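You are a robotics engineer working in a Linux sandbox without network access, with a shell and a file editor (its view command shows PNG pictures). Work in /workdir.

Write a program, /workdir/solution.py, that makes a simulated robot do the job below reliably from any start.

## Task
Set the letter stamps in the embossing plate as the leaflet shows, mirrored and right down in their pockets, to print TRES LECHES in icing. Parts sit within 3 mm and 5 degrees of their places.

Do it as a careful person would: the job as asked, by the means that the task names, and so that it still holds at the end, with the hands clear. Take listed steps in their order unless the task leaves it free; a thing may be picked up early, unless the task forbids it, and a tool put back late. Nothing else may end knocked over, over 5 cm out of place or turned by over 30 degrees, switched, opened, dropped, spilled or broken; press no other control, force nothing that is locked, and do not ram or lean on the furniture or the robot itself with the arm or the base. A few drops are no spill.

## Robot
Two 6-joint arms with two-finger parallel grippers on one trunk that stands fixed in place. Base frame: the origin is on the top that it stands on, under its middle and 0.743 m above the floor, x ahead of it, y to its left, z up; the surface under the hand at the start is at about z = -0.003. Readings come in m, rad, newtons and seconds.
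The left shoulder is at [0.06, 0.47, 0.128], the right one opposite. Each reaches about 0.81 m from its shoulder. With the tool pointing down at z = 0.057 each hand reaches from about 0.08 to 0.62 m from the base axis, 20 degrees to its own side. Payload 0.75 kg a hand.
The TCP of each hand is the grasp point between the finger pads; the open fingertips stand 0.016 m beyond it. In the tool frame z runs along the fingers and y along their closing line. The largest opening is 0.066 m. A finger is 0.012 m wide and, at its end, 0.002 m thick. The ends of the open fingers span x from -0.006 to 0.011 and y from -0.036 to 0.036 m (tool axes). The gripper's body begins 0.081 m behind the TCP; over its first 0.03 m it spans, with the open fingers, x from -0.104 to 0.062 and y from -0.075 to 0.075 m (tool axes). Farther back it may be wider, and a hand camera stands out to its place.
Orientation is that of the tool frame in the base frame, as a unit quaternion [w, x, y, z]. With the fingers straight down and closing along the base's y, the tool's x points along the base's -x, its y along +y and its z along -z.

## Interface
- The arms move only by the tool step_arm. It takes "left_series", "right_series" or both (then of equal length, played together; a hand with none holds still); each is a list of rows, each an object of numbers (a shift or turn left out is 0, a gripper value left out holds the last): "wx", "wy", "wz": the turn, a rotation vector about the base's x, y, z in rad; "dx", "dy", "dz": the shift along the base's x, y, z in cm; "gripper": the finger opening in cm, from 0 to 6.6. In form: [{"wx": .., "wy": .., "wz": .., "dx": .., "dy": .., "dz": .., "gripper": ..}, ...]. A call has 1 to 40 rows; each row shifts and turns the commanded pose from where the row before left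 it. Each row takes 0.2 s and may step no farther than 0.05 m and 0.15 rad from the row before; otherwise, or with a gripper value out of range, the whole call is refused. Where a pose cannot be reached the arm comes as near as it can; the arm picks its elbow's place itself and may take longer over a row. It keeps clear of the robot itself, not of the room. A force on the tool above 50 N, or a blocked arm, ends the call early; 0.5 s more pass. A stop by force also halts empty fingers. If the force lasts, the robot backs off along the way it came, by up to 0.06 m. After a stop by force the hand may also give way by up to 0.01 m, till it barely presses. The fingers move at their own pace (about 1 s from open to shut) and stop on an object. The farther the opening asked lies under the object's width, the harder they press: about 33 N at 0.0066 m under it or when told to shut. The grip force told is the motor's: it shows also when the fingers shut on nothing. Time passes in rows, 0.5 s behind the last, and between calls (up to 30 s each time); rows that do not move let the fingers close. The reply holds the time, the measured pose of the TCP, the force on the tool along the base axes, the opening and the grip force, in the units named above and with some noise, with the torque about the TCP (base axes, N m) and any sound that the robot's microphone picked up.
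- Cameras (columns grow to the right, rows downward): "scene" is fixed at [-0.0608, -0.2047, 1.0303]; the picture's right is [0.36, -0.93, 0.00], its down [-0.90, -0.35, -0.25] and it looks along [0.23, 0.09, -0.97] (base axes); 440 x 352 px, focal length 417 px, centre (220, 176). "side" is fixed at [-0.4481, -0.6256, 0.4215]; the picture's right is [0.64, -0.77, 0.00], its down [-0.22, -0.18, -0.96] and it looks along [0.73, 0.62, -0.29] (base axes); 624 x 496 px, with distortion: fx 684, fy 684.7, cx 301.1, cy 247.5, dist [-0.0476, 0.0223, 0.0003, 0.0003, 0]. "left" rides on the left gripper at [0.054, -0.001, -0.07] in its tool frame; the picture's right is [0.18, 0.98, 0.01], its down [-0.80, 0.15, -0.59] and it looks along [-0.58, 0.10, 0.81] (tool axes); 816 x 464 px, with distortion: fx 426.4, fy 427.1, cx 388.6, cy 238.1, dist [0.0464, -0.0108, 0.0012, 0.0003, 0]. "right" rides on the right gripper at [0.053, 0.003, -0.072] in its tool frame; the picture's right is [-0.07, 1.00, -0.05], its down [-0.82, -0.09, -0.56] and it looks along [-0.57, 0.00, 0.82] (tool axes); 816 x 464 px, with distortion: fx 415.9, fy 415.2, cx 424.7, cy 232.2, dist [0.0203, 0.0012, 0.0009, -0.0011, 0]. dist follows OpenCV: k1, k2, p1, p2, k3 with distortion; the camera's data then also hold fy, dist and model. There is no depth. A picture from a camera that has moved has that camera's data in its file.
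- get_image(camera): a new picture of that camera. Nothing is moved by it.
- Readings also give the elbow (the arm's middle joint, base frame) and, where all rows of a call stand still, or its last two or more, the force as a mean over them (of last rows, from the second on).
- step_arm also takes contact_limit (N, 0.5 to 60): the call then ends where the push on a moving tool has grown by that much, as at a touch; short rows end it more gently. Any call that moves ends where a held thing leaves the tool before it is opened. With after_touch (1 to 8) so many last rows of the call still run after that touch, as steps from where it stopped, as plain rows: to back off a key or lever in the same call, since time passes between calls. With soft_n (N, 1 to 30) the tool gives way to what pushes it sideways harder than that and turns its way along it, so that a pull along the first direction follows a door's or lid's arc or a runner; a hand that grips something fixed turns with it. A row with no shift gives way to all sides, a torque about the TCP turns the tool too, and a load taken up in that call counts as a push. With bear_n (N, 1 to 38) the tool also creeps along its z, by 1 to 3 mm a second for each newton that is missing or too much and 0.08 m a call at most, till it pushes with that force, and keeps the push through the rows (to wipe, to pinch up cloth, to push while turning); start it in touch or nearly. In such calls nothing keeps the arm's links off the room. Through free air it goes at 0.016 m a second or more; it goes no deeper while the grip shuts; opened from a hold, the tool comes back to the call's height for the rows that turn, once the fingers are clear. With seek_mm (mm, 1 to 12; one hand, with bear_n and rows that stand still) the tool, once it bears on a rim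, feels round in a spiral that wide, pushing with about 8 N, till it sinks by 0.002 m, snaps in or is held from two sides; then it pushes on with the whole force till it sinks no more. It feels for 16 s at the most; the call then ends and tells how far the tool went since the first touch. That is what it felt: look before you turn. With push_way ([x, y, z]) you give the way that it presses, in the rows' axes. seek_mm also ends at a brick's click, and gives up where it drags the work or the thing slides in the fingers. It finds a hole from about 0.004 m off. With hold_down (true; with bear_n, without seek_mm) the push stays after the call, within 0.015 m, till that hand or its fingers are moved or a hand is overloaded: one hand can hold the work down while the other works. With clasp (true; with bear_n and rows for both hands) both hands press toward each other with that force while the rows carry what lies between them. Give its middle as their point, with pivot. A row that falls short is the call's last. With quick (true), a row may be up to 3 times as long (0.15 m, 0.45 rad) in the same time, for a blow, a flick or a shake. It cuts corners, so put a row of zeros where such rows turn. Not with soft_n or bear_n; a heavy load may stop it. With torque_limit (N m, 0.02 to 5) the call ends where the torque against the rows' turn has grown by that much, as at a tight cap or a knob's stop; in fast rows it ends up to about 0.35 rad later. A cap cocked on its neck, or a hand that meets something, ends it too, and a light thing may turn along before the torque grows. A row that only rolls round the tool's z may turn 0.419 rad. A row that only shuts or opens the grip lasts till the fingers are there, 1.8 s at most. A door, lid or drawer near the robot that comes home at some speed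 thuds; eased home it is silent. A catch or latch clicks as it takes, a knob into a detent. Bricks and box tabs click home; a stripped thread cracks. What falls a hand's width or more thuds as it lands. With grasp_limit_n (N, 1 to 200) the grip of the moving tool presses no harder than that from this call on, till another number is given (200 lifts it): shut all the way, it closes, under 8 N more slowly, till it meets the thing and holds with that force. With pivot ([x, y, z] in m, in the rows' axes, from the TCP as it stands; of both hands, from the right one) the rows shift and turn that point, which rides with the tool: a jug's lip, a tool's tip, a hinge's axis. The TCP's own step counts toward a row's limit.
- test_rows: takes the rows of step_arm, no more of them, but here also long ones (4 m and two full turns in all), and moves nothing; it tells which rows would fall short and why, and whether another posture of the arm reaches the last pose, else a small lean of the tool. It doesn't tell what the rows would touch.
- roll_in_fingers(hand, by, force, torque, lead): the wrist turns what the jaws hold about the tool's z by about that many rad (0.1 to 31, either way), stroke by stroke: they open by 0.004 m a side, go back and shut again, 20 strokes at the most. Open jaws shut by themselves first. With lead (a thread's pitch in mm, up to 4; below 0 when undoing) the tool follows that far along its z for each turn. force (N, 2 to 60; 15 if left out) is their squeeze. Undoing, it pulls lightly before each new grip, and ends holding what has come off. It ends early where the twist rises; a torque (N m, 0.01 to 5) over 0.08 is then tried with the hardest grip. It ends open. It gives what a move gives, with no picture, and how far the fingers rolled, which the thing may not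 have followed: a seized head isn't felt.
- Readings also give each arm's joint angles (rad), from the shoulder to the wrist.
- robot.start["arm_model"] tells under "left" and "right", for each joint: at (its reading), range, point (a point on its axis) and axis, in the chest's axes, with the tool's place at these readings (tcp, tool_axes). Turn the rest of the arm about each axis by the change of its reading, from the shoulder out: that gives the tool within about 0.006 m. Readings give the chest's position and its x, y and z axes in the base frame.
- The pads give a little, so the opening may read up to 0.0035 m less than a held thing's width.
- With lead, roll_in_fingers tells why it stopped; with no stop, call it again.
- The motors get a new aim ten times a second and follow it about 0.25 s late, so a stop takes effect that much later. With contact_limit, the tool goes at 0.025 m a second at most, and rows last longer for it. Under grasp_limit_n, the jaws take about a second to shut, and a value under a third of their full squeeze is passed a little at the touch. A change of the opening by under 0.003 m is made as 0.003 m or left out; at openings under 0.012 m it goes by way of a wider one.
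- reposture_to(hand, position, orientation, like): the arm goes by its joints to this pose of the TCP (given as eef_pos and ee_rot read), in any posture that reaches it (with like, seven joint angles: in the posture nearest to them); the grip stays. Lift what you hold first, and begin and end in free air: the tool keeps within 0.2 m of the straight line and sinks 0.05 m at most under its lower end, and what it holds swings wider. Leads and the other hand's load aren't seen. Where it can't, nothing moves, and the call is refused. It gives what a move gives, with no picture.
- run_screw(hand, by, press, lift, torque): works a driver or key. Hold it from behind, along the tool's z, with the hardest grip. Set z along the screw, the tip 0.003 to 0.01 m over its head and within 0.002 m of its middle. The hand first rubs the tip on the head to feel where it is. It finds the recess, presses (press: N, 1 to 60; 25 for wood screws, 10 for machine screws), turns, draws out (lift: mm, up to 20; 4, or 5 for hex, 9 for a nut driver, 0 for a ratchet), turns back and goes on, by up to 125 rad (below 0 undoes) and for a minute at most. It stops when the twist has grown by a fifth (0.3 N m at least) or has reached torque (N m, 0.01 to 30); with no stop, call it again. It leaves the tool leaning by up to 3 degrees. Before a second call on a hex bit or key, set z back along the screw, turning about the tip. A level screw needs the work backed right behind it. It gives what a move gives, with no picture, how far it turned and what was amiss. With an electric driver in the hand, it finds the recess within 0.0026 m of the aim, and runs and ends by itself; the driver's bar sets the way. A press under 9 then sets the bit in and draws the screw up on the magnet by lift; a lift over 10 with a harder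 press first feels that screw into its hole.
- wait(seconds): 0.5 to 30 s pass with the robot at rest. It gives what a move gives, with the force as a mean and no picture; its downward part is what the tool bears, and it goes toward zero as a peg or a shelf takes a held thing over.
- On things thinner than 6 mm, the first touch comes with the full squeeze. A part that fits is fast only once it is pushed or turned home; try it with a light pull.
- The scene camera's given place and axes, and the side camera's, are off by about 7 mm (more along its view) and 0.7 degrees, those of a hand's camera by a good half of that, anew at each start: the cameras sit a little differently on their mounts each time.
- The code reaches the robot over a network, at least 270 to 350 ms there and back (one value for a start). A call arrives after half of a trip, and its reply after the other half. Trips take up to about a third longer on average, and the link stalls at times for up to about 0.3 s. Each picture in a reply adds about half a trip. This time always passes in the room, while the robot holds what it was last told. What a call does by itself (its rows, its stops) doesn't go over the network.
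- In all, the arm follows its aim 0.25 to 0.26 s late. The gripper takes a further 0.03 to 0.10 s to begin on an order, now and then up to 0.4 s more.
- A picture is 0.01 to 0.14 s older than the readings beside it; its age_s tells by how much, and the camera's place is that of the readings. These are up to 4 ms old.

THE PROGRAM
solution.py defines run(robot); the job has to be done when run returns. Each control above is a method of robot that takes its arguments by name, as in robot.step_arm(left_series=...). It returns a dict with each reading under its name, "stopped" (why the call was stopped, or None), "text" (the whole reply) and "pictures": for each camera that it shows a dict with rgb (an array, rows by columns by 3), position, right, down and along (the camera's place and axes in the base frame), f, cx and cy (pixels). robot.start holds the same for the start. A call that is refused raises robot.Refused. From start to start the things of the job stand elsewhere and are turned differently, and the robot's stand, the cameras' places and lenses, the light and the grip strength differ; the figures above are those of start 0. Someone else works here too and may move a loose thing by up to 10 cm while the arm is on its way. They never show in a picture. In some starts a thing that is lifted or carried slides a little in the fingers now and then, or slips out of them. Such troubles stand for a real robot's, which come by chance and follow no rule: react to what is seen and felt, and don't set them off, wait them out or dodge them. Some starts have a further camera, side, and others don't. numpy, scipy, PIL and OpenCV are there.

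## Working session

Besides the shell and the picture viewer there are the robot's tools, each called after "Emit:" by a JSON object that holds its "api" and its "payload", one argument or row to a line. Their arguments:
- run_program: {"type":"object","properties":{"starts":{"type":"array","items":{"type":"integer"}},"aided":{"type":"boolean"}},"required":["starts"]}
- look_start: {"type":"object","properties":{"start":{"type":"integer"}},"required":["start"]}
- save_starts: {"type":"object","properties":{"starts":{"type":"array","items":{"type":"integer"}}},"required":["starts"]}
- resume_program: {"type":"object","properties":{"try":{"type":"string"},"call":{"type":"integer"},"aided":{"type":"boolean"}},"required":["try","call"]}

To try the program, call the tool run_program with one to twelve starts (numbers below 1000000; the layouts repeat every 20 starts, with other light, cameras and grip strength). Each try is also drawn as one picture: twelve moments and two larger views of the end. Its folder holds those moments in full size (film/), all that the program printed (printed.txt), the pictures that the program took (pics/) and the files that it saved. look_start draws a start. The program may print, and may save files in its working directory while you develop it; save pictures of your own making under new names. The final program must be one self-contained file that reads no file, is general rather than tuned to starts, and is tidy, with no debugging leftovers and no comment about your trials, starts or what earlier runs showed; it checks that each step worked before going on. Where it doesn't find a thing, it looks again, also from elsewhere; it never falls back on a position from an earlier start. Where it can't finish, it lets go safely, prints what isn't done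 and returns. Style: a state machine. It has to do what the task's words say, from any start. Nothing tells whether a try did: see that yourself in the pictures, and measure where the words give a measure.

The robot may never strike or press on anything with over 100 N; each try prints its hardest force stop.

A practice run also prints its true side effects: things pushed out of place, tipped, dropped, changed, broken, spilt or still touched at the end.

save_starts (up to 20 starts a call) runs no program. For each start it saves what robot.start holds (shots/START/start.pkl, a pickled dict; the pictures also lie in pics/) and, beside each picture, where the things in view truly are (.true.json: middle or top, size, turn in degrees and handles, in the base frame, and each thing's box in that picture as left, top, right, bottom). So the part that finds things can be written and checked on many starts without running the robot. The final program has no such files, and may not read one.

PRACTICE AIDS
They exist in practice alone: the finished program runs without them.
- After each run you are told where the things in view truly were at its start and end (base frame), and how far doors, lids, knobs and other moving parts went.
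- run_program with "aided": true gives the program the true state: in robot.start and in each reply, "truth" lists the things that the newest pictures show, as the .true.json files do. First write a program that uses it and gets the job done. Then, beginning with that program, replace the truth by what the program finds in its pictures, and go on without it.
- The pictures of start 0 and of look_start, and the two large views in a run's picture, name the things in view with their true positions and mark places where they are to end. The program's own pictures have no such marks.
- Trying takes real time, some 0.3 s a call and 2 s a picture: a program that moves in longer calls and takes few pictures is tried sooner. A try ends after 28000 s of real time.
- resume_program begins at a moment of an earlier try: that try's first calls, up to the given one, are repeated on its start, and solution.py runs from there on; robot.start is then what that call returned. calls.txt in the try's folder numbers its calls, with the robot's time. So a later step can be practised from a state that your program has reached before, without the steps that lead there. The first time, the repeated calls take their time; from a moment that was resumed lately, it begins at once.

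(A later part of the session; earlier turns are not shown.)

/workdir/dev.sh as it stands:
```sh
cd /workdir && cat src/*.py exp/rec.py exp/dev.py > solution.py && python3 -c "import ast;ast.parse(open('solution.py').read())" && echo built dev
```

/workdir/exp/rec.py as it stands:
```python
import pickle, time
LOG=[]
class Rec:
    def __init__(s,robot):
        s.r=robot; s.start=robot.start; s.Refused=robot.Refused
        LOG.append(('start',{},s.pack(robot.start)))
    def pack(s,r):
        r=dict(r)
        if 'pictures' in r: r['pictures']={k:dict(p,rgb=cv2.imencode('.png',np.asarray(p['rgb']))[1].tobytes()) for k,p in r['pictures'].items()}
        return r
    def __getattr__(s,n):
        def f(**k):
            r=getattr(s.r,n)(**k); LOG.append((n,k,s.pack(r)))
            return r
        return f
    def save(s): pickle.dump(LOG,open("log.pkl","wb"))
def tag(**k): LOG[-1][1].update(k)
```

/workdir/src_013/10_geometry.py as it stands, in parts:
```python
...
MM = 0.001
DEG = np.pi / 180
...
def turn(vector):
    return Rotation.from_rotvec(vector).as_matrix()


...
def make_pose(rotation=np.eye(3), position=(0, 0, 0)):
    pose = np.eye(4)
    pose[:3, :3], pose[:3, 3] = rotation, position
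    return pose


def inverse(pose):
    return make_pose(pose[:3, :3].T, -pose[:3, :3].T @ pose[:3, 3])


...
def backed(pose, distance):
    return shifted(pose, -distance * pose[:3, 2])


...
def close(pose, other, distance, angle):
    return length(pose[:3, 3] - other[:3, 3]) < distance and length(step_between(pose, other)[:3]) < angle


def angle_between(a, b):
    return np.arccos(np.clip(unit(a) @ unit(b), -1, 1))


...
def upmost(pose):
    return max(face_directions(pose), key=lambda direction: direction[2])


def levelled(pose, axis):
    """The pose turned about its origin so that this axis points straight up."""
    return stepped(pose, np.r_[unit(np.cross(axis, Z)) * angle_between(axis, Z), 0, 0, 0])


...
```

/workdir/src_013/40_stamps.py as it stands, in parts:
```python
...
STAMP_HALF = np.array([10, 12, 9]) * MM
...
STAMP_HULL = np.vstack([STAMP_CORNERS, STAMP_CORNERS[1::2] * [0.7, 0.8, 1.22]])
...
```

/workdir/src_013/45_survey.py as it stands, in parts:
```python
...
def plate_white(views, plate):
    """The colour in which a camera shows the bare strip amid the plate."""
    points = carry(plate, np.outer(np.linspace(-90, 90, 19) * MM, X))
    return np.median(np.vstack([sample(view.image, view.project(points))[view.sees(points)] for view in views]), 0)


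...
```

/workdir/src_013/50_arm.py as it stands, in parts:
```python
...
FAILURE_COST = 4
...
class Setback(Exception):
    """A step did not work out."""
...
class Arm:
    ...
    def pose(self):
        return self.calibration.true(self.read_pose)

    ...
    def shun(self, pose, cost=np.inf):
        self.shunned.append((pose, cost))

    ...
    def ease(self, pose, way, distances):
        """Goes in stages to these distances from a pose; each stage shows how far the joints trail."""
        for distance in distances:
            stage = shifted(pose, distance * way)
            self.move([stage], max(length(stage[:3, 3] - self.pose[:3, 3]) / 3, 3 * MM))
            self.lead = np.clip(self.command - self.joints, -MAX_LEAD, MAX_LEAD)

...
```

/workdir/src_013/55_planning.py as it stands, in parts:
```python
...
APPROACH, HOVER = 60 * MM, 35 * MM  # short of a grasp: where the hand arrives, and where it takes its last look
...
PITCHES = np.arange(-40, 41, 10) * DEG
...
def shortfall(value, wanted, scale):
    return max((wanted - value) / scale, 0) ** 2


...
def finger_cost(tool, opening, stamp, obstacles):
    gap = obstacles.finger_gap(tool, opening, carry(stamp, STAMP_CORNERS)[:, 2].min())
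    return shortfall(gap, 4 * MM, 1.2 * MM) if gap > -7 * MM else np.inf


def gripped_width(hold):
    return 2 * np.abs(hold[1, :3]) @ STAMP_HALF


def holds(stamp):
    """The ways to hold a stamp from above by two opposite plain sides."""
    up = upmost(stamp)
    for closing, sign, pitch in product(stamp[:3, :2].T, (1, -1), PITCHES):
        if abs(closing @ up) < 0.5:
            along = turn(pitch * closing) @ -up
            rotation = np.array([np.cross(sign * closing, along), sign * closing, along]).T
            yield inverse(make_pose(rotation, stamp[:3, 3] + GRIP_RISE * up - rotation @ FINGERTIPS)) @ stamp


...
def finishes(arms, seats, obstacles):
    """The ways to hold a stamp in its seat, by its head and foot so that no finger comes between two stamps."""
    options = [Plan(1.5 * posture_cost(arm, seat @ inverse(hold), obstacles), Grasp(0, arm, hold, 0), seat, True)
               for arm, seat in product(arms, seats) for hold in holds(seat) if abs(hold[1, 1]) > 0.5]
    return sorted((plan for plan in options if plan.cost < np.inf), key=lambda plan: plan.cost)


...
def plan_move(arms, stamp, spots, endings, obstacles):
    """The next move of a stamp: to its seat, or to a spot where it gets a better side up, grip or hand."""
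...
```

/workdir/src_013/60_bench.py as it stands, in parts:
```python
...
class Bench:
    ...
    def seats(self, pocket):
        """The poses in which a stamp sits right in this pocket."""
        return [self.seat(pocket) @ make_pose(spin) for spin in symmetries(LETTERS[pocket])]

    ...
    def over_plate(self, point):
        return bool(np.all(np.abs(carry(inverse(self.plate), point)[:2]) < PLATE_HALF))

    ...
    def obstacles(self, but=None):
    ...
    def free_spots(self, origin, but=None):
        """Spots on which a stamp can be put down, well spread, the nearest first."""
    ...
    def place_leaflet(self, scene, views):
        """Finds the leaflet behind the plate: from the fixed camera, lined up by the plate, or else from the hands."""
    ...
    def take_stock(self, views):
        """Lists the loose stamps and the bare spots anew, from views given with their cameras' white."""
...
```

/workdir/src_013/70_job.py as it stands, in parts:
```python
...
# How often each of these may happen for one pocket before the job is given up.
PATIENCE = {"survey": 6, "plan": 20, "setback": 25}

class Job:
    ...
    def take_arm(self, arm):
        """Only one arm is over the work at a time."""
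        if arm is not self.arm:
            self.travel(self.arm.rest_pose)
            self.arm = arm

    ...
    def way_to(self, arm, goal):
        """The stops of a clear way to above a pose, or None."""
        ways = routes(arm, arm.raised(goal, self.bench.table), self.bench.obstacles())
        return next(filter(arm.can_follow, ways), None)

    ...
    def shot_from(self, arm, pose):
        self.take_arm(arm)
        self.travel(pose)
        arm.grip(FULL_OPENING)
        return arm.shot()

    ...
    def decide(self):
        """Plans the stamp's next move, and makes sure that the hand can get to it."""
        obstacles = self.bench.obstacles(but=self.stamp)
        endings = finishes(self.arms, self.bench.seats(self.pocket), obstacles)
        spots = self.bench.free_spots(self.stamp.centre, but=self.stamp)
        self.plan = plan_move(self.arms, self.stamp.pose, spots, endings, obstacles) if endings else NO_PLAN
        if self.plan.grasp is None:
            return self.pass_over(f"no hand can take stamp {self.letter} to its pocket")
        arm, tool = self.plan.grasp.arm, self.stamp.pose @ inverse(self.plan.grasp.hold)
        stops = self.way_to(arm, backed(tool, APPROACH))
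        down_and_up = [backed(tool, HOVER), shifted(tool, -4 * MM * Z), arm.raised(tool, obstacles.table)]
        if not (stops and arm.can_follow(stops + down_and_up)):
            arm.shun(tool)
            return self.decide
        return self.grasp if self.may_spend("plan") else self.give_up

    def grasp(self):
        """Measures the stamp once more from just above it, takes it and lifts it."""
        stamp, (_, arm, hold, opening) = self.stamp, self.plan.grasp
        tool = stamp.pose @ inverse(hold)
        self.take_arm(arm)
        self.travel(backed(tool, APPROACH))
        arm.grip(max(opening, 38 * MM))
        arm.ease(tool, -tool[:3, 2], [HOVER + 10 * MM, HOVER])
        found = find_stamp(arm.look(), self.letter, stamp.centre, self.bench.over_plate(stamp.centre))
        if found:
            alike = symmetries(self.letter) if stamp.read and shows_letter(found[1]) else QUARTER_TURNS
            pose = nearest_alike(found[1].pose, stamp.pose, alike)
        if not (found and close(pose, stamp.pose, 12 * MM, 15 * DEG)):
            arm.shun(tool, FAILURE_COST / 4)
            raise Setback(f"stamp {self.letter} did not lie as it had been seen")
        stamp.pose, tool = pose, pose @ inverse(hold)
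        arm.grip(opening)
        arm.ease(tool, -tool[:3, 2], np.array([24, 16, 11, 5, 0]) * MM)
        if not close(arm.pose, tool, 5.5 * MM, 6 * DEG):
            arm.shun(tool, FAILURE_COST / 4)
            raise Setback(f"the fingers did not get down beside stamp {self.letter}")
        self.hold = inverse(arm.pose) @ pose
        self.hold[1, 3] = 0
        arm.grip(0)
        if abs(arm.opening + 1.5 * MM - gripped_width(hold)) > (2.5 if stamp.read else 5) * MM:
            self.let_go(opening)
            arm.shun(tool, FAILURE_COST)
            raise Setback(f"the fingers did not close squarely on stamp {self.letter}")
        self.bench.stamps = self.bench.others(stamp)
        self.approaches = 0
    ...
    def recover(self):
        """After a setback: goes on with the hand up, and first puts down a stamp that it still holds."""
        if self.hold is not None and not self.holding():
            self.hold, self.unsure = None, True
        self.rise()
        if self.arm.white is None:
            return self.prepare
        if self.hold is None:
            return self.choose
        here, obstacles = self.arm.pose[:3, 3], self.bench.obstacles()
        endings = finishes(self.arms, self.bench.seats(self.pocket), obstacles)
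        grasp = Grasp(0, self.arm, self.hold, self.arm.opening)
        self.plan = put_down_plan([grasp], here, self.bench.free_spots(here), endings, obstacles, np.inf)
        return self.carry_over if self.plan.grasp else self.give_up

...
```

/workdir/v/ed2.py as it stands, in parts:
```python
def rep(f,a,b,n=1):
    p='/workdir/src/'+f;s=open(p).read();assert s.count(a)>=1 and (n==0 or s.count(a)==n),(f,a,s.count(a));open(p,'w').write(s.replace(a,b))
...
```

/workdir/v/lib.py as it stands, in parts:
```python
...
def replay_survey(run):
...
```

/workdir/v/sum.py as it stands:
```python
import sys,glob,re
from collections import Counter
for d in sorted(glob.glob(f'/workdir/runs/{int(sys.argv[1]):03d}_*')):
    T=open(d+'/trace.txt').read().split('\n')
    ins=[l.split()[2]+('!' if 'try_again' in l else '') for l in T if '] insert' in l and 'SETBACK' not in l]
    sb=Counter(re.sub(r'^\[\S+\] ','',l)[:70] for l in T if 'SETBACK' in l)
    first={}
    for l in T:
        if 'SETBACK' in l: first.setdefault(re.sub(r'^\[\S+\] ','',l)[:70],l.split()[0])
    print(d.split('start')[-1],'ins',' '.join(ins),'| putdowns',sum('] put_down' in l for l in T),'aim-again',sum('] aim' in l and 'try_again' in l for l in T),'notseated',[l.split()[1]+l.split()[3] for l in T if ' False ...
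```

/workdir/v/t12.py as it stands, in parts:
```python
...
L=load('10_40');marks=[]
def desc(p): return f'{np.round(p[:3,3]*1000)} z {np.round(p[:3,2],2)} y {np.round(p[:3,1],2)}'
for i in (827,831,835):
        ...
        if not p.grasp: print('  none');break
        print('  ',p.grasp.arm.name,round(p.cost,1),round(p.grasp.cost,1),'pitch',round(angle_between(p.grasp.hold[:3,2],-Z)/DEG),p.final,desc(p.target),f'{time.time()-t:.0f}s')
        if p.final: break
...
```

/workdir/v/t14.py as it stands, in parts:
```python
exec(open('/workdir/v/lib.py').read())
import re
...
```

```bash
cd /workdir && cat > /tmp/e1.py <<'EOF'
exec(open('/workdir/v/ed2.py').read())
rep('55_planning.py','''    return shortfall(gap, 4 * MM, 1.2 * MM) if gap > -7 * MM else np.inf
''','''    return shortfall(gap, 4 * MM, 1.2 * MM) + shortfall(gap, 0, 0.25 * MM) if gap > -7 * MM else np.inf
''')
rep('55_planning.py','''    return 2 * np.abs(hold[1, :3]) @ STAMP_HALF
''','''    return np.ptp(STAMP_HULL @ hold[1, :3])
''')
rep('55_planning.py','''    """The ways to hold a stamp from above by two opposite plain sides."""''','''    """The ways to hold a stamp from above by two opposite faces."""''')
rep('55_planning.py','product(stamp[:3, :2].T, (1, -1), PITCHES)','product(stamp[:3, :3].T, (1, -1), PITCHES)')
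rep('70_job.py','''        stops = self.way_to(arm, backed(tool, APPROACH))
''','''        self.take_arm(arm)
        stops = self.way_to(arm, backed(tool, APPROACH))
''')
rep('70_job.py','''        tool = stamp.pose @ inverse(hold)
        self.take_arm(arm)
''','''        tool = stamp.pose @ inverse(hold)
''')
rep('70_job.py','''        arm.ease(tool, -tool[:3, 2], np.array([24, 16, 11, 5, 0]) * MM)
        if not close(arm.pose, tool, 5.5 * MM, 6 * DEG):
            arm.shun(tool, FAILURE_COST / 4)
            raise Setback(f"the fingers did not get down beside stamp {self.letter}")
''','''        for distance in np.array([24, 16, 11, 5, 0]) * MM:
            arm.ease(tool, -tool[:3, 2], [distance])
            if distance < 12 * MM and not close(arm.pose, backed(tool, distance), 5.5 * MM, 6 * DEG):
                arm.shun(tool, FAILURE_COST)
                raise Setback(f"the fingers did not get down beside stamp {self.letter}")
''')
rep('70_job.py','''        if self.arm.white is None:
            return self.prepare
''','''        if self.arm.white is None:
            return self.prepare
        self.unsure |= self.bench.over_plate(self.arm.pose[:3, 3])
''')
rep('70_job.py','"survey": 6','"survey": 8')
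EOF
python3 /tmp/e1.py && cat > v/t15.py <<'EOF'
exec(open('/workdir/v/lib.py').read())
j,V=replay_survey('9_40');b=j.bench
for arm,vs in zip(j.arms,V): arm.white=plate_white(vs,b.plate)
views=[(v,a.white) for a,vs in zip(j.arms,V) for v in vs]
b.place_leaflet(j.scene,[v for v,_ in views]);b.take_stock(views)
b.filled=set(range(5))
def desc(p): return f'{np.round(p[:3,3]*1000)} z {np.round(p[:3,2],2)} y {np.round(p[:3,1],2)}'
seat=b.seat(5);print(desc(seat))
ob=b.obstacles();en=finishes(j.arms,b.seats(5),ob);sp=b.free_spots(seat[:3,3])
for name,rot,rise in (('x up, letter to L',turn(90*DEG*Y),1),('y up letter near',turn(90*DEG*X),3),('y up, letter to L',turn(90*DEG*Z)@turn(90*DEG*X),3),('x up, y along row tilted',turn(17*DEG*Y)@turn(90*DEG*X)@turn(90*DEG*Z),4),('upside down',turn(np.pi*X),2),('across',turn(90*DEG*Z),7)):
    P=seat@make_pose(rot,(0,0,rise*MM));print(name,desc(P))
    for n in range(5):
        t=time.time();p=plan_move(j.arms,P,sp,en,ob)
        if not p.grasp: print('  none');break
        print('  ',p.grasp.arm.name,round(p.cost,1),round(p.grasp.cost,1),'closing',np.round(p.grasp.hold[1,:3]),'w',round(gripped_width(p.grasp.hold)/MM),'pitch',round(angle_between(p.grasp.hold[:3,2],-Z)/DEG),p.final,desc(p.target),f'{time.time()-t:.0f}s')
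        if p.final: break
        P=levelled(p.target,upmost(p.target))
EOF
OMP_NUM_THREADS=1 python3 v/t15.py
```

```text
[195.  -8.  17.] z [0. 0. 1.] y [1.   0.05 0.  ]
x up, letter to L [195.  -8.  18.] z [ 0.05 -1.    0.  ] y [1.   0.05 0.  ]
   right 16.1 5.6 closing [-0.  1. -0.] w 24 pitch 60 False [130. -70.   8.] z [0.17 0.3  0.94] y [-0.87  0.5  -0.  ] 2s
   right 0.0 0.0 closing [-0.  1.  0.] w 24 pitch 0 True [195.  -8.  17.] z [0. 0. 1.] y [1.   0.05 0.  ] 0s
y up letter near [195.  -8.  20.] z [-1.   -0.05  0.  ] y [0. 0. 1.]
   right 28.4 17.8 closing [-1.  0. -0.] w 20 pitch 60 False [130. -40.   9.] z [-0.23  0.41  0.88] y [ 0.44 -0.76  0.47] 2s
   left 0.0 0.0 closing [-0.  1.  0.] w 24 pitch 0 True [195.  -8.  17.] z [0. 0. 1.] y [1.   0.05 0.  ] 0s
y up, letter to L [195.  -8.  20.] z [ 0.05 -1.    0.  ] y [-0.  0.  1.]
   right 12.1 1.6 closing [ 1. -0.  0.] w 20 pitch 60 False [130. -70.   8.] z [0.17 0.3  0.94] y [-0.47 -0.81  0.34] 3s
   right 0.0 0.0 closing [ 0. -1.  0.] w 24 pitch 0 True [195.  -8.  17.] z [0. 0. 1.] y [1.   0.05 0.  ] 0s
x up, y along row tilted [195.  -8.  21.] z [-1.   -0.05  0.  ] y [-0.05  0.96  0.29]
   right 43.3 0.1 closing [-0. -0.  1.] w 20 pitch 90 False [130. -40.   6.] z [ 0.87 -0.5   0.  ] y [-0.5  -0.87  0.  ] 6s
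   right 11.7 1.4 closing [ 0. -1. -0.] w 24 pitch 60 False [130. -70.   8.] z [0.17 0.3  0.94] y [ 0.87 -0.5  -0.  ] 2s
   right 0.0 0.0 closing [-0.  1.  0.] w 24 pitch 0 True [195.  -8.  17.] z [0. 0. 1.] y [1.   0.05 0.  ] 0s
upside down [195.  -8.  19.] z [-0. -0. -1.] y [-1.   -0.05  0.  ]
   right 49.4 1.0 closing [-0. -1. -0.] w 24 pitch 160 False [130. -70.   9.] z [ 0.44  0.76 -0.47] y [ 0.87 -0.5  -0.  ] 21s
   right 11.9 1.4 closing [ 0.  1. -0.] w 24 pitch 60 False [130. -70.   8.] z [-0.47  0.    0.88] y [ 0.  1. -0.] 4s
   right 0.0 0.0 closing [-0.  1.  0.] w 24 pitch 0 True [195.  -8.  17.] z [0. 0. 1.] y [1.   0.05 0.  ] 0s
across [195.  -8.  24.] z [0. 0. 1.] y [-0.05  1.    0.  ]
   left 6.9 0.0 closing [ 1. -0.  0.] w 20 pitch 0 False [130. -40.   5.] z [0. 0. 1.] y [0. 1. 0.] 0s
   left 0.3 0.3 closing [-0.  1.  0.] w 24 pitch 0 True [195.  -8.  17.] z [0. 0. 1.] y [1.   0.05 0.  ] 0s
```

```bash
cd /workdir && sh dev.sh
```

```text
built dev
```

Emit:
{"api": "run_program", "payload": {
  "starts": [66,68,73,74,76,77,60,67]
}}

```text
start 66: the program ran to its end; ended at 1108 s after 649 calls; force stops 0; side effects: none; picture: runs/014_start66/film.png
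truly, at the start (base frame, m): embossing plate middle [0.291, 0.016, 0.003], turned -87.0 degrees; letter t stamp middle [0.43, -0.137, 0.003], turned -156.0 degrees; letter r stamp middle [0.131, 0.14, 0.004], turned 89.0 degrees; letter e stamp middle [0.208, -0.277, 0.008], turned -130.0 degrees; letter s stamp middle [0.363, 0.209, 0.012], turned -29.0 degrees; letter l stamp middle [0.282, 0.45, 0.003], turned -87.0 degrees; letter e stamp middle [0.367, -0.326, 0.012], turned 122.0 degrees; letter c stamp middle [0.334, 0.234, 0.012], turned 137.0 degrees; letter h stamp middle [0.238, -0.174, 0.012], turned 5.0 degrees; letter e stamp middle [0.337, 0.346, 0.008], turned -35.0 degrees; letter s stamp middle [0.298, -0.247, 0.012], turned 137.0 degrees; letter board middle [0.316, -0.237, -0.002], turned -94.0 degrees; letter a stamp middle [0.269, -0.178, 0.012], turned 86.0 degrees; letter p stamp middle [0.241, 0.197, 0.012], turned -87.0 degrees; stamp board middle [0.297, 0.247, -0.002], turned -95.0 degrees; embosser leaflet middle [0.571, 0.032, 0.117], turned -98.0 degrees
truly, at the end (base frame, m): embossing plate middle [0.291, 0.017, 0.003], turned -87.0 degrees; letter t stamp middle [0.322, -0.021, 0.015], turned -87.0 degrees; letter r stamp middle [0.32, 0.005, 0.016], turned -87.0 degrees; letter e stamp middle [0.266, -0.025, 0.015], turned -87.0 degrees; letter s stamp middle [0.317, 0.059, 0.016], turned -87.0 degrees; letter l stamp middle [0.267, -0.052, 0.015], turned -86.0 degrees; letter e stamp middle [0.261, 0.056, 0.015], turned -87.0 degrees; letter c stamp middle [0.264, 0.002, 0.016], turned -87.0 degrees; letter h stamp middle [0.263, 0.029, 0.015], turned 93.0 degrees; letter e stamp middle [0.318, 0.032, 0.015], turned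 -87.0 degrees; letter s stamp middle [0.26, 0.083, 0.016], turned 93.0 degrees; stamp board middle [0.296, 0.247, -0.002], turned -95.0 degrees; letter board middle [0.316, -0.237, -0.002], turned -94.0 degrees; letter p stamp middle [0.24, 0.196, 0.012], turned -87.0 degrees; letter a stamp middle [0.269, -0.178, 0.012], turned 86.0 degrees
All stamps of TRES LECHES are set.

start 68: the program ran to its end; ended at 1069 s after 638 calls; force stops 0; side effects: none; picture: runs/014_start68/film.png
truly, at the start (base frame, m): embossing plate middle [0.356, -0.049, 0.009], turned -89.0 degrees; letter t stamp middle [0.351, -0.286, 0.017], turned -127.0 degrees; letter r stamp middle [0.221, 0.231, 0.017], turned 177.0 degrees; letter e stamp middle [0.303, -0.377, 0.017], turned 107.0 degrees; letter s stamp middle [0.417, 0.212, 0.017], turned 38.0 degrees; letter l stamp middle [0.393, -0.326, 0.017], turned -87.0 degrees; letter e stamp middle [0.28, 0.288, 0.017], turned -59.0 degrees; letter c stamp middle [0.324, -0.236, 0.017], turned 59.0 degrees; letter h stamp middle [0.207, -0.327, 0.013], turned 154.0 degrees; letter e stamp middle [0.323, 0.263, 0.017], turned -156.0 degrees; letter s stamp middle [0.308, 0.337, 0.017], turned 69.0 degrees; embosser leaflet middle [0.597, -0.061, 0.133], turned -99.0 degrees; letter p stamp middle [0.263, 0.197, 0.017], turned -81.0 degrees; letter a stamp middle [0.25, -0.236, 0.017], turned 99.0 degrees; stamp board middle [0.319, 0.26, 0.003], turned -89.0 degrees; letter board middle [0.316, -0.288, 0.003], turned -81.0 degrees
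truly, at the end (base frame, m): embossing plate middle [0.356, -0.049, 0.009], turned -89.0 degrees; letter t stamp middle [0.385, -0.089, 0.021], turned -89.0 degrees; letter r stamp middle [0.384, -0.062, 0.021], turned -89.0 degrees; letter e stamp middle [0.329, -0.09, 0.021], turned -89.0 degrees; letter s stamp middle [0.383, -0.008, 0.021], turned 91.0 degrees; letter l stamp middle [0.33, -0.117, 0.021], turned -89.0 degrees; letter e stamp middle [0.384, -0.035, 0.021], turned -88.0 degrees; letter c stamp middle [0.328, -0.063, 0.021], turned -89.0 degrees; letter h stamp middle [0.328, -0.036, 0.021], turned 91.0 degrees; letter e stamp middle [0.327, -0.009, 0.021], turned -89.0 degrees; letter s stamp middle [0.327, 0.018, 0.021], turned -89.0 degrees; letter board middle [0.316, -0.289, 0.003], turned -81.0 degrees; letter a stamp middle [0.249, -0.236, 0.017], turned 99.0 degrees; stamp board middle [0.319, 0.261, 0.003], turned -89.0 degrees; letter p stamp middle [0.262, 0.197, 0.017], turned -81.0 degrees
All stamps of TRES LECHES are set.

start 73: the program ran to its end; ended at 1128 s after 642 calls; force stops 0; side effects: none; picture: runs/014_start73/film.png
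truly, at the start (base frame, m): embossing plate middle [0.316, -0.01, 0.007], turned -79.0 degrees; letter t stamp middle [0.407, -0.243, 0.015], turned -141.0 degrees; letter r stamp middle [0.03, 0.117, 0.007], turned 69.0 degrees; letter e stamp middle [0.335, -0.263, 0.015], turned -20.0 degrees; letter s stamp middle [0.329, 0.183, 0.015], turned -5.0 degrees; letter l stamp middle [0.178, 0.365, 0.007], turned -174.0 degrees; letter e stamp middle [0.428, -0.342, 0.007], turned -95.0 degrees; letter c stamp middle [0.343, 0.229, 0.015], turned 105.0 degrees; letter h stamp middle [0.259, -0.252, 0.015], turned 20.0 degrees; letter e stamp middle [0.421, 0.369, 0.007], turned 20.0 degrees; letter s stamp middle [0.24, -0.333, 0.015], turned 165.0 degrees; letter board middle [0.321, -0.283, 0.001], turned -104.0 degrees; embosser leaflet middle [0.569, -0.003, 0.125], turned -89.0 degrees; letter p stamp middle [0.245, 0.175, 0.015], turned -81.0 degrees; letter a stamp middle [0.283, -0.215, 0.015], turned 76.0 degrees; stamp board middle [0.297, 0.234, 0.001], turned -89.0 degrees
truly, at the end (base frame, m): embossing plate middle [0.316, -0.01, 0.007], turned -79.0 degrees; letter t stamp middle [0.351, -0.044, 0.019], turned -79.0 degrees; letter r stamp middle [0.346, -0.017, 0.019], turned -79.0 degrees; letter e stamp middle [0.296, -0.054, 0.019], turned -79.0 degrees; letter s stamp middle [0.335, 0.035, 0.019], turned -78.0 degrees; letter l stamp middle [0.301, -0.081, 0.019], turned -78.0 degrees; letter e stamp middle [0.281, 0.025, 0.019], turned -79.0 degrees; letter c stamp middle [0.291, -0.028, 0.019], turned -79.0 degrees; letter h stamp middle [0.286, -0.002, 0.019], turned 101.0 degrees; letter e stamp middle [0.341, 0.009, 0.019], turned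 -79.0 degrees; letter s stamp middle [0.275, 0.051, 0.019], turned 101.0 degrees; letter board middle [0.321, -0.283, 0.001], turned -104.0 degrees; letter a stamp middle [0.283, -0.215, 0.015], turned 76.0 degrees; stamp board middle [0.297, 0.234, 0.001], turned -89.0 degrees; letter p stamp middle [0.245, 0.175, 0.015], turned -81.0 degrees
All stamps of TRES LECHES are set.

start 74: the program ran to its end; ended at 1042 s after 628 calls; force stops 0; side effects: none; picture: runs/014_start74/film.png
truly, at the start (base frame, m): embossing plate middle [0.369, -0.049, 0.003], turned -95.0 degrees; letter t stamp middle [0.375, -0.21, 0.011], turned -74.0 degrees; letter r stamp middle [0.267, 0.247, 0.003], turned -19.0 degrees; letter e stamp middle [0.236, -0.357, 0.011], turned 106.0 degrees; letter s stamp middle [0.31, -0.237, 0.012], turned -60.0 degrees; letter l stamp middle [0.442, 0.411, 0.003], turned 11.0 degrees; letter e stamp middle [0.383, -0.431, 0.003], turned -140.0 degrees; letter c stamp middle [0.217, -0.239, 0.012], turned -18.0 degrees; letter h stamp middle [0.433, 0.19, 0.011], turned 148.0 degrees; letter e stamp middle [0.471, 0.285, 0.011], turned 106.0 degrees; letter s stamp middle [0.391, 0.264, 0.012], turned -137.0 degrees; letter p stamp middle [0.319, 0.172, 0.012], turned -93.0 degrees; stamp board middle [0.386, 0.223, -0.003], turned -101.0 degrees; letter a stamp middle [0.245, -0.206, 0.012], turned 83.0 degrees; letter board middle [0.294, -0.275, -0.003], turned -97.0 degrees; embosser leaflet middle [0.652, -0.09, 0.118], turned -94.0 degrees
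truly, at the end (base frame, m): embossing plate middle [0.369, -0.049, 0.003], turned -95.0 degrees; letter t stamp middle [0.393, -0.091, 0.015], turned -95.0 degrees; letter r stamp middle [0.395, -0.065, 0.015], turned -95.0 degrees; letter e stamp middle [0.398, -0.038, 0.015], turned -95.0 degrees; letter s stamp middle [0.4, -0.011, 0.015], turned 85.0 degrees; letter l stamp middle [0.335, -0.114, 0.015], turned -96.0 degrees; letter e stamp middle [0.338, -0.086, 0.015], turned -95.0 degrees; letter c stamp middle [0.339, -0.06, 0.015], turned -95.0 degrees; letter h stamp middle [0.342, -0.033, 0.015], turned -95.0 degrees; letter e stamp middle [0.344, -0.006, 0.015], turned -95.0 degrees; letter s stamp middle [0.346, 0.021, 0.015], turned 85.0 degrees; letter board middle [0.294, -0.275, -0.003], turned -97.0 degrees; letter a stamp middle [0.245, -0.206, 0.012], turned 83.0 degrees; stamp board middle [0.386, 0.223, -0.003], turned -101.0 degrees; letter p stamp middle [0.319, 0.172, 0.012], turned -93.0 degrees
All stamps of TRES LECHES are set.

start 76: the program ran to its end; ended at 1067 s after 645 calls; force stops 0; side effects: none; picture: runs/014_start76/film.png
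truly, at the start (base frame, m): embossing plate middle [0.343, -0.087, 0.001], turned -89.0 degrees; letter t stamp middle [0.319, -0.333, 0.01], turned -81.0 degrees; letter r stamp middle [0.258, 0.187, 0.01], turned -132.0 degrees; letter e stamp middle [0.245, -0.346, 0.01], turned 159.0 degrees; letter s stamp middle [0.445, 0.162, 0.01], turned -132.0 degrees; letter l stamp middle [0.168, 0.318, 0.002], turned 127.0 degrees; letter e stamp middle [0.372, -0.361, 0.01], turned 78.0 degrees; letter c stamp middle [0.302, -0.406, 0.01], turned -110.0 degrees; letter h stamp middle [0.344, 0.205, 0.01], turned 160.0 degrees; letter e stamp middle [0.315, 0.295, 0.01], turned 52.0 degrees; letter s stamp middle [0.406, -0.291, 0.01], turned 8.0 degrees; letter p stamp middle [0.286, 0.133, 0.01], turned -87.0 degrees; letter a stamp middle [0.25, -0.268, 0.01], turned 91.0 degrees; letter board middle [0.308, -0.328, -0.004], turned -89.0 degrees; stamp board middle [0.347, 0.19, -0.004], turned -95.0 degrees; embosser leaflet middle [0.583, -0.128, 0.117], turned -91.0 degrees
truly, at the end (base frame, m): embossing plate middle [0.344, -0.088, 0.001], turned -89.0 degrees; letter t stamp middle [0.373, -0.128, 0.014], turned -89.0 degrees; letter r stamp middle [0.372, -0.101, 0.014], turned -89.0 degrees; letter e stamp middle [0.316, -0.129, 0.014], turned -89.0 degrees; letter s stamp middle [0.371, -0.047, 0.014], turned -89.0 degrees; letter l stamp middle [0.317, -0.156, 0.014], turned -89.0 degrees; letter e stamp middle [0.372, -0.074, 0.014], turned -89.0 degrees; letter c stamp middle [0.316, -0.102, 0.014], turned -89.0 degrees; letter h stamp middle [0.315, -0.075, 0.014], turned -89.0 degrees; letter e stamp middle [0.315, -0.049, 0.014], turned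 -89.0 degrees; letter s stamp middle [0.315, -0.021, 0.014], turned -89.0 degrees; letter board middle [0.308, -0.328, -0.004], turned -89.0 degrees; letter a stamp middle [0.25, -0.268, 0.01], turned 91.0 degrees; stamp board middle [0.347, 0.19, -0.004], turned -95.0 degrees; letter p stamp middle [0.286, 0.133, 0.01], turned -87.0 degrees
All stamps of TRES LECHES are set.

start 77: the program ran to its end; ended at 1114 s after 641 calls; force stops 0; side effects: none; picture: runs/014_start77/film.png
truly, at the start (base frame, m): embossing plate middle [0.28, -0.079, 0.001], turned -89.0 degrees; letter t stamp middle [0.321, 0.125, 0.01], turned 71.0 degrees; letter r stamp middle [0.23, -0.387, 0.011], turned -61.0 degrees; letter e stamp middle [0.313, -0.314, 0.01], turned 90.0 degrees; letter s stamp middle [0.372, -0.216, 0.011], turned 145.0 degrees; letter l stamp middle [0.222, 0.329, 0.002], turned -14.0 degrees; letter e stamp middle [0.239, -0.456, 0.002], turned 63.0 degrees; letter c stamp middle [0.278, 0.212, 0.011], turned -78.0 degrees; letter h stamp middle [0.221, -0.333, 0.01], turned -86.0 degrees; letter e stamp middle [0.095, 0.181, 0.002], turned -68.0 degrees; letter s stamp middle [0.161, 0.209, 0.011], turned -34.0 degrees; letter a stamp middle [0.227, -0.251, 0.01], turned 94.0 degrees; letter board middle [0.285, -0.306, -0.004], turned -86.0 degrees; stamp board middle [0.246, 0.202, -0.004], turned -84.0 degrees; letter p stamp middle [0.198, 0.137, 0.011], turned -76.0 degrees; door lever middle [0.675, 0.796, 0.272], turned to -0.0 degrees (shut 0.0, open 40.0)
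truly, at the end (base frame, m): embossing plate middle [0.279, -0.079, 0.001], turned -90.0 degrees; letter t stamp middle [0.307, -0.119, 0.014], turned -90.0 degrees; letter r stamp middle [0.307, -0.092, 0.014], turned -90.0 degrees; letter e stamp middle [0.251, -0.12, 0.014], turned -90.0 degrees; letter s stamp middle [0.306, -0.038, 0.014], turned 90.0 degrees; letter l stamp middle [0.252, -0.146, 0.014], turned -90.0 degrees; letter e stamp middle [0.307, -0.065, 0.014], turned -90.0 degrees; letter c stamp middle [0.251, -0.093, 0.014], turned -90.0 degrees; letter h stamp middle [0.251, -0.065, 0.014], turned -90.0 degrees; letter e stamp middle [0.251, -0.039, 0.014], turned -89.0 degrees; letter s stamp middle [0.25, -0.011, 0.014], turned 90.0 degrees; letter board middle [0.285, -0.306, -0.004], turned -86.0 degrees; letter a stamp middle [0.227, -0.251, 0.01], turned 94.0 degrees; stamp board middle [0.246, 0.202, -0.004], turned -84.0 degrees; letter p stamp middle [0.198, 0.137, 0.011], turned -76.0 degrees
truly, parts that move: door lever turns from 0 (shut) to 40 (open) degrees: -0 at the start, -0 to -0 on the way, -0 at the end
All stamps of TRES LECHES are set.

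start 60: the program ran to its end; ended at 1491 s after 903 calls; force stops 0; side effects: none; picture: runs/014_start60/film.png
truly, at the start (base frame, m): embossing plate middle [0.223, 0.034, 0.007], turned -87.0 degrees; letter t stamp middle [0.24, 0.236, 0.015], turned 53.0 degrees; letter r stamp middle [0.249, -0.244, 0.016], turned 23.0 degrees; letter e stamp middle [0.19, -0.393, 0.007], turned -49.0 degrees; letter s stamp middle [0.14, 0.311, 0.016], turned -60.0 degrees; letter l stamp middle [0.21, 0.38, 0.015], turned -97.0 degrees; letter e stamp middle [0.318, -0.325, 0.009], turned 80.0 degrees; letter c stamp middle [0.272, 0.208, 0.016], turned 127.0 degrees; letter h stamp middle [0.14, -0.229, 0.015], turned -91.0 degrees; letter e stamp middle [0.227, 0.333, 0.015], turned -66.0 degrees; letter s stamp middle [0.304, -0.167, 0.016], turned -3.0 degrees; embosser leaflet middle [0.47, -0.034, 0.139], turned -98.0 degrees; letter a stamp middle [0.145, -0.167, 0.016], turned 85.0 degrees; letter p stamp middle [0.165, 0.228, 0.016], turned -91.0 degrees; letter board middle [0.196, -0.233, 0.001], turned -95.0 degrees; stamp board middle [0.231, 0.28, 0.001], turned -99.0 degrees
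truly, at the end (base frame, m): embossing plate middle [0.223, 0.033, 0.007], turned -87.0 degrees; letter t stamp middle [0.253, -0.006, 0.019], turned -87.0 degrees; letter r stamp middle [0.251, 0.021, 0.019], turned -87.0 degrees; letter e stamp middle [0.193, 0.072, 0.019], turned -87.0 degrees; letter s stamp middle [0.248, 0.075, 0.019], turned 93.0 degrees; letter l stamp middle [0.199, -0.036, 0.019], turned -87.0 degrees; letter e stamp middle [0.197, -0.008, 0.019], turned -87.0 degrees; letter c stamp middle [0.196, 0.018, 0.019], turned -87.0 degrees; letter h stamp middle [0.194, 0.046, 0.019], turned 93.0 degrees; letter e stamp middle [0.25, 0.048, 0.019], turned -87.0 degrees; letter s stamp middle [0.191, 0.099, 0.019], turned -87.0 degrees; stamp board middle [0.231, 0.28, 0.001], turned -99.0 degrees; letter board middle [0.196, -0.233, 0.001], turned -95.0 degrees; letter p stamp middle [0.165, 0.228, 0.016], turned -91.0 degrees; letter a stamp middle [0.145, -0.167, 0.016], turned 85.0 degrees
All stamps of TRES LECHES are set.

start 67: the program ran to its end; ended at 1331 s after 849 calls; force stops 0; side effects: none; picture: runs/014_start67/film.png
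truly, at the start (base frame, m): embossing plate middle [0.241, 0.048, 0.001], turned -94.0 degrees; letter t stamp middle [0.223, -0.153, 0.009], turned -94.0 degrees; letter r stamp middle [0.206, 0.268, 0.01], turned -54.0 degrees; letter e stamp middle [0.1, -0.34, 0.001], turned 5.0 degrees; letter s stamp middle [0.342, 0.239, 0.006], turned -146.0 degrees; letter l stamp middle [0.101, 0.276, 0.001], turned 68.0 degrees; letter e stamp middle [0.277, -0.373, 0.001], turned 178.0 degrees; letter c stamp middle [0.286, 0.268, 0.01], turned 51.0 degrees; letter h stamp middle [0.088, -0.165, 0.009], turned 145.0 degrees; letter e stamp middle [0.23, 0.394, 0.001], turned 163.0 degrees; letter s stamp middle [0.195, -0.218, 0.01], turned 50.0 degrees; embosser leaflet middle [0.492, -0.036, 0.121], turned -90.0 degrees; letter board middle [0.175, -0.215, -0.005], turned -99.0 degrees; letter p stamp middle [0.177, 0.214, 0.01], turned -86.0 degrees; stamp board middle [0.236, 0.27, -0.005], turned -94.0 degrees; letter a stamp middle [0.131, -0.147, 0.01], turned 81.0 degrees
truly, at the end (base frame, m): embossing plate middle [0.24, 0.048, 0.001], turned -94.0 degrees; letter t stamp middle [0.265, 0.006, 0.013], turned -94.0 degrees; letter r stamp middle [0.267, 0.033, 0.013], turned -94.0 degrees; letter e stamp middle [0.209, 0.01, 0.013], turned -94.0 degrees; letter s stamp middle [0.271, 0.086, 0.013], turned -94.0 degrees; letter l stamp middle [0.207, -0.017, 0.013], turned -94.0 degrees; letter e stamp middle [0.215, 0.091, 0.013], turned -94.0 degrees; letter c stamp middle [0.211, 0.037, 0.013], turned -94.0 degrees; letter h stamp middle [0.214, 0.064, 0.013], turned 86.0 degrees; letter e stamp middle [0.269, 0.059, 0.013], turned -94.0 degrees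; letter s stamp middle [0.217, 0.118, 0.013], turned 86.0 degrees; stamp board middle [0.235, 0.271, -0.005], turned -94.0 degrees; letter p stamp middle [0.177, 0.214, 0.01], turned -86.0 degrees; letter board middle [0.175, -0.215, -0.005], turned -99.0 degrees; letter a stamp middle [0.131, -0.147, 0.01], turned 81.0 degrees
All stamps of TRES LECHES are set.
```

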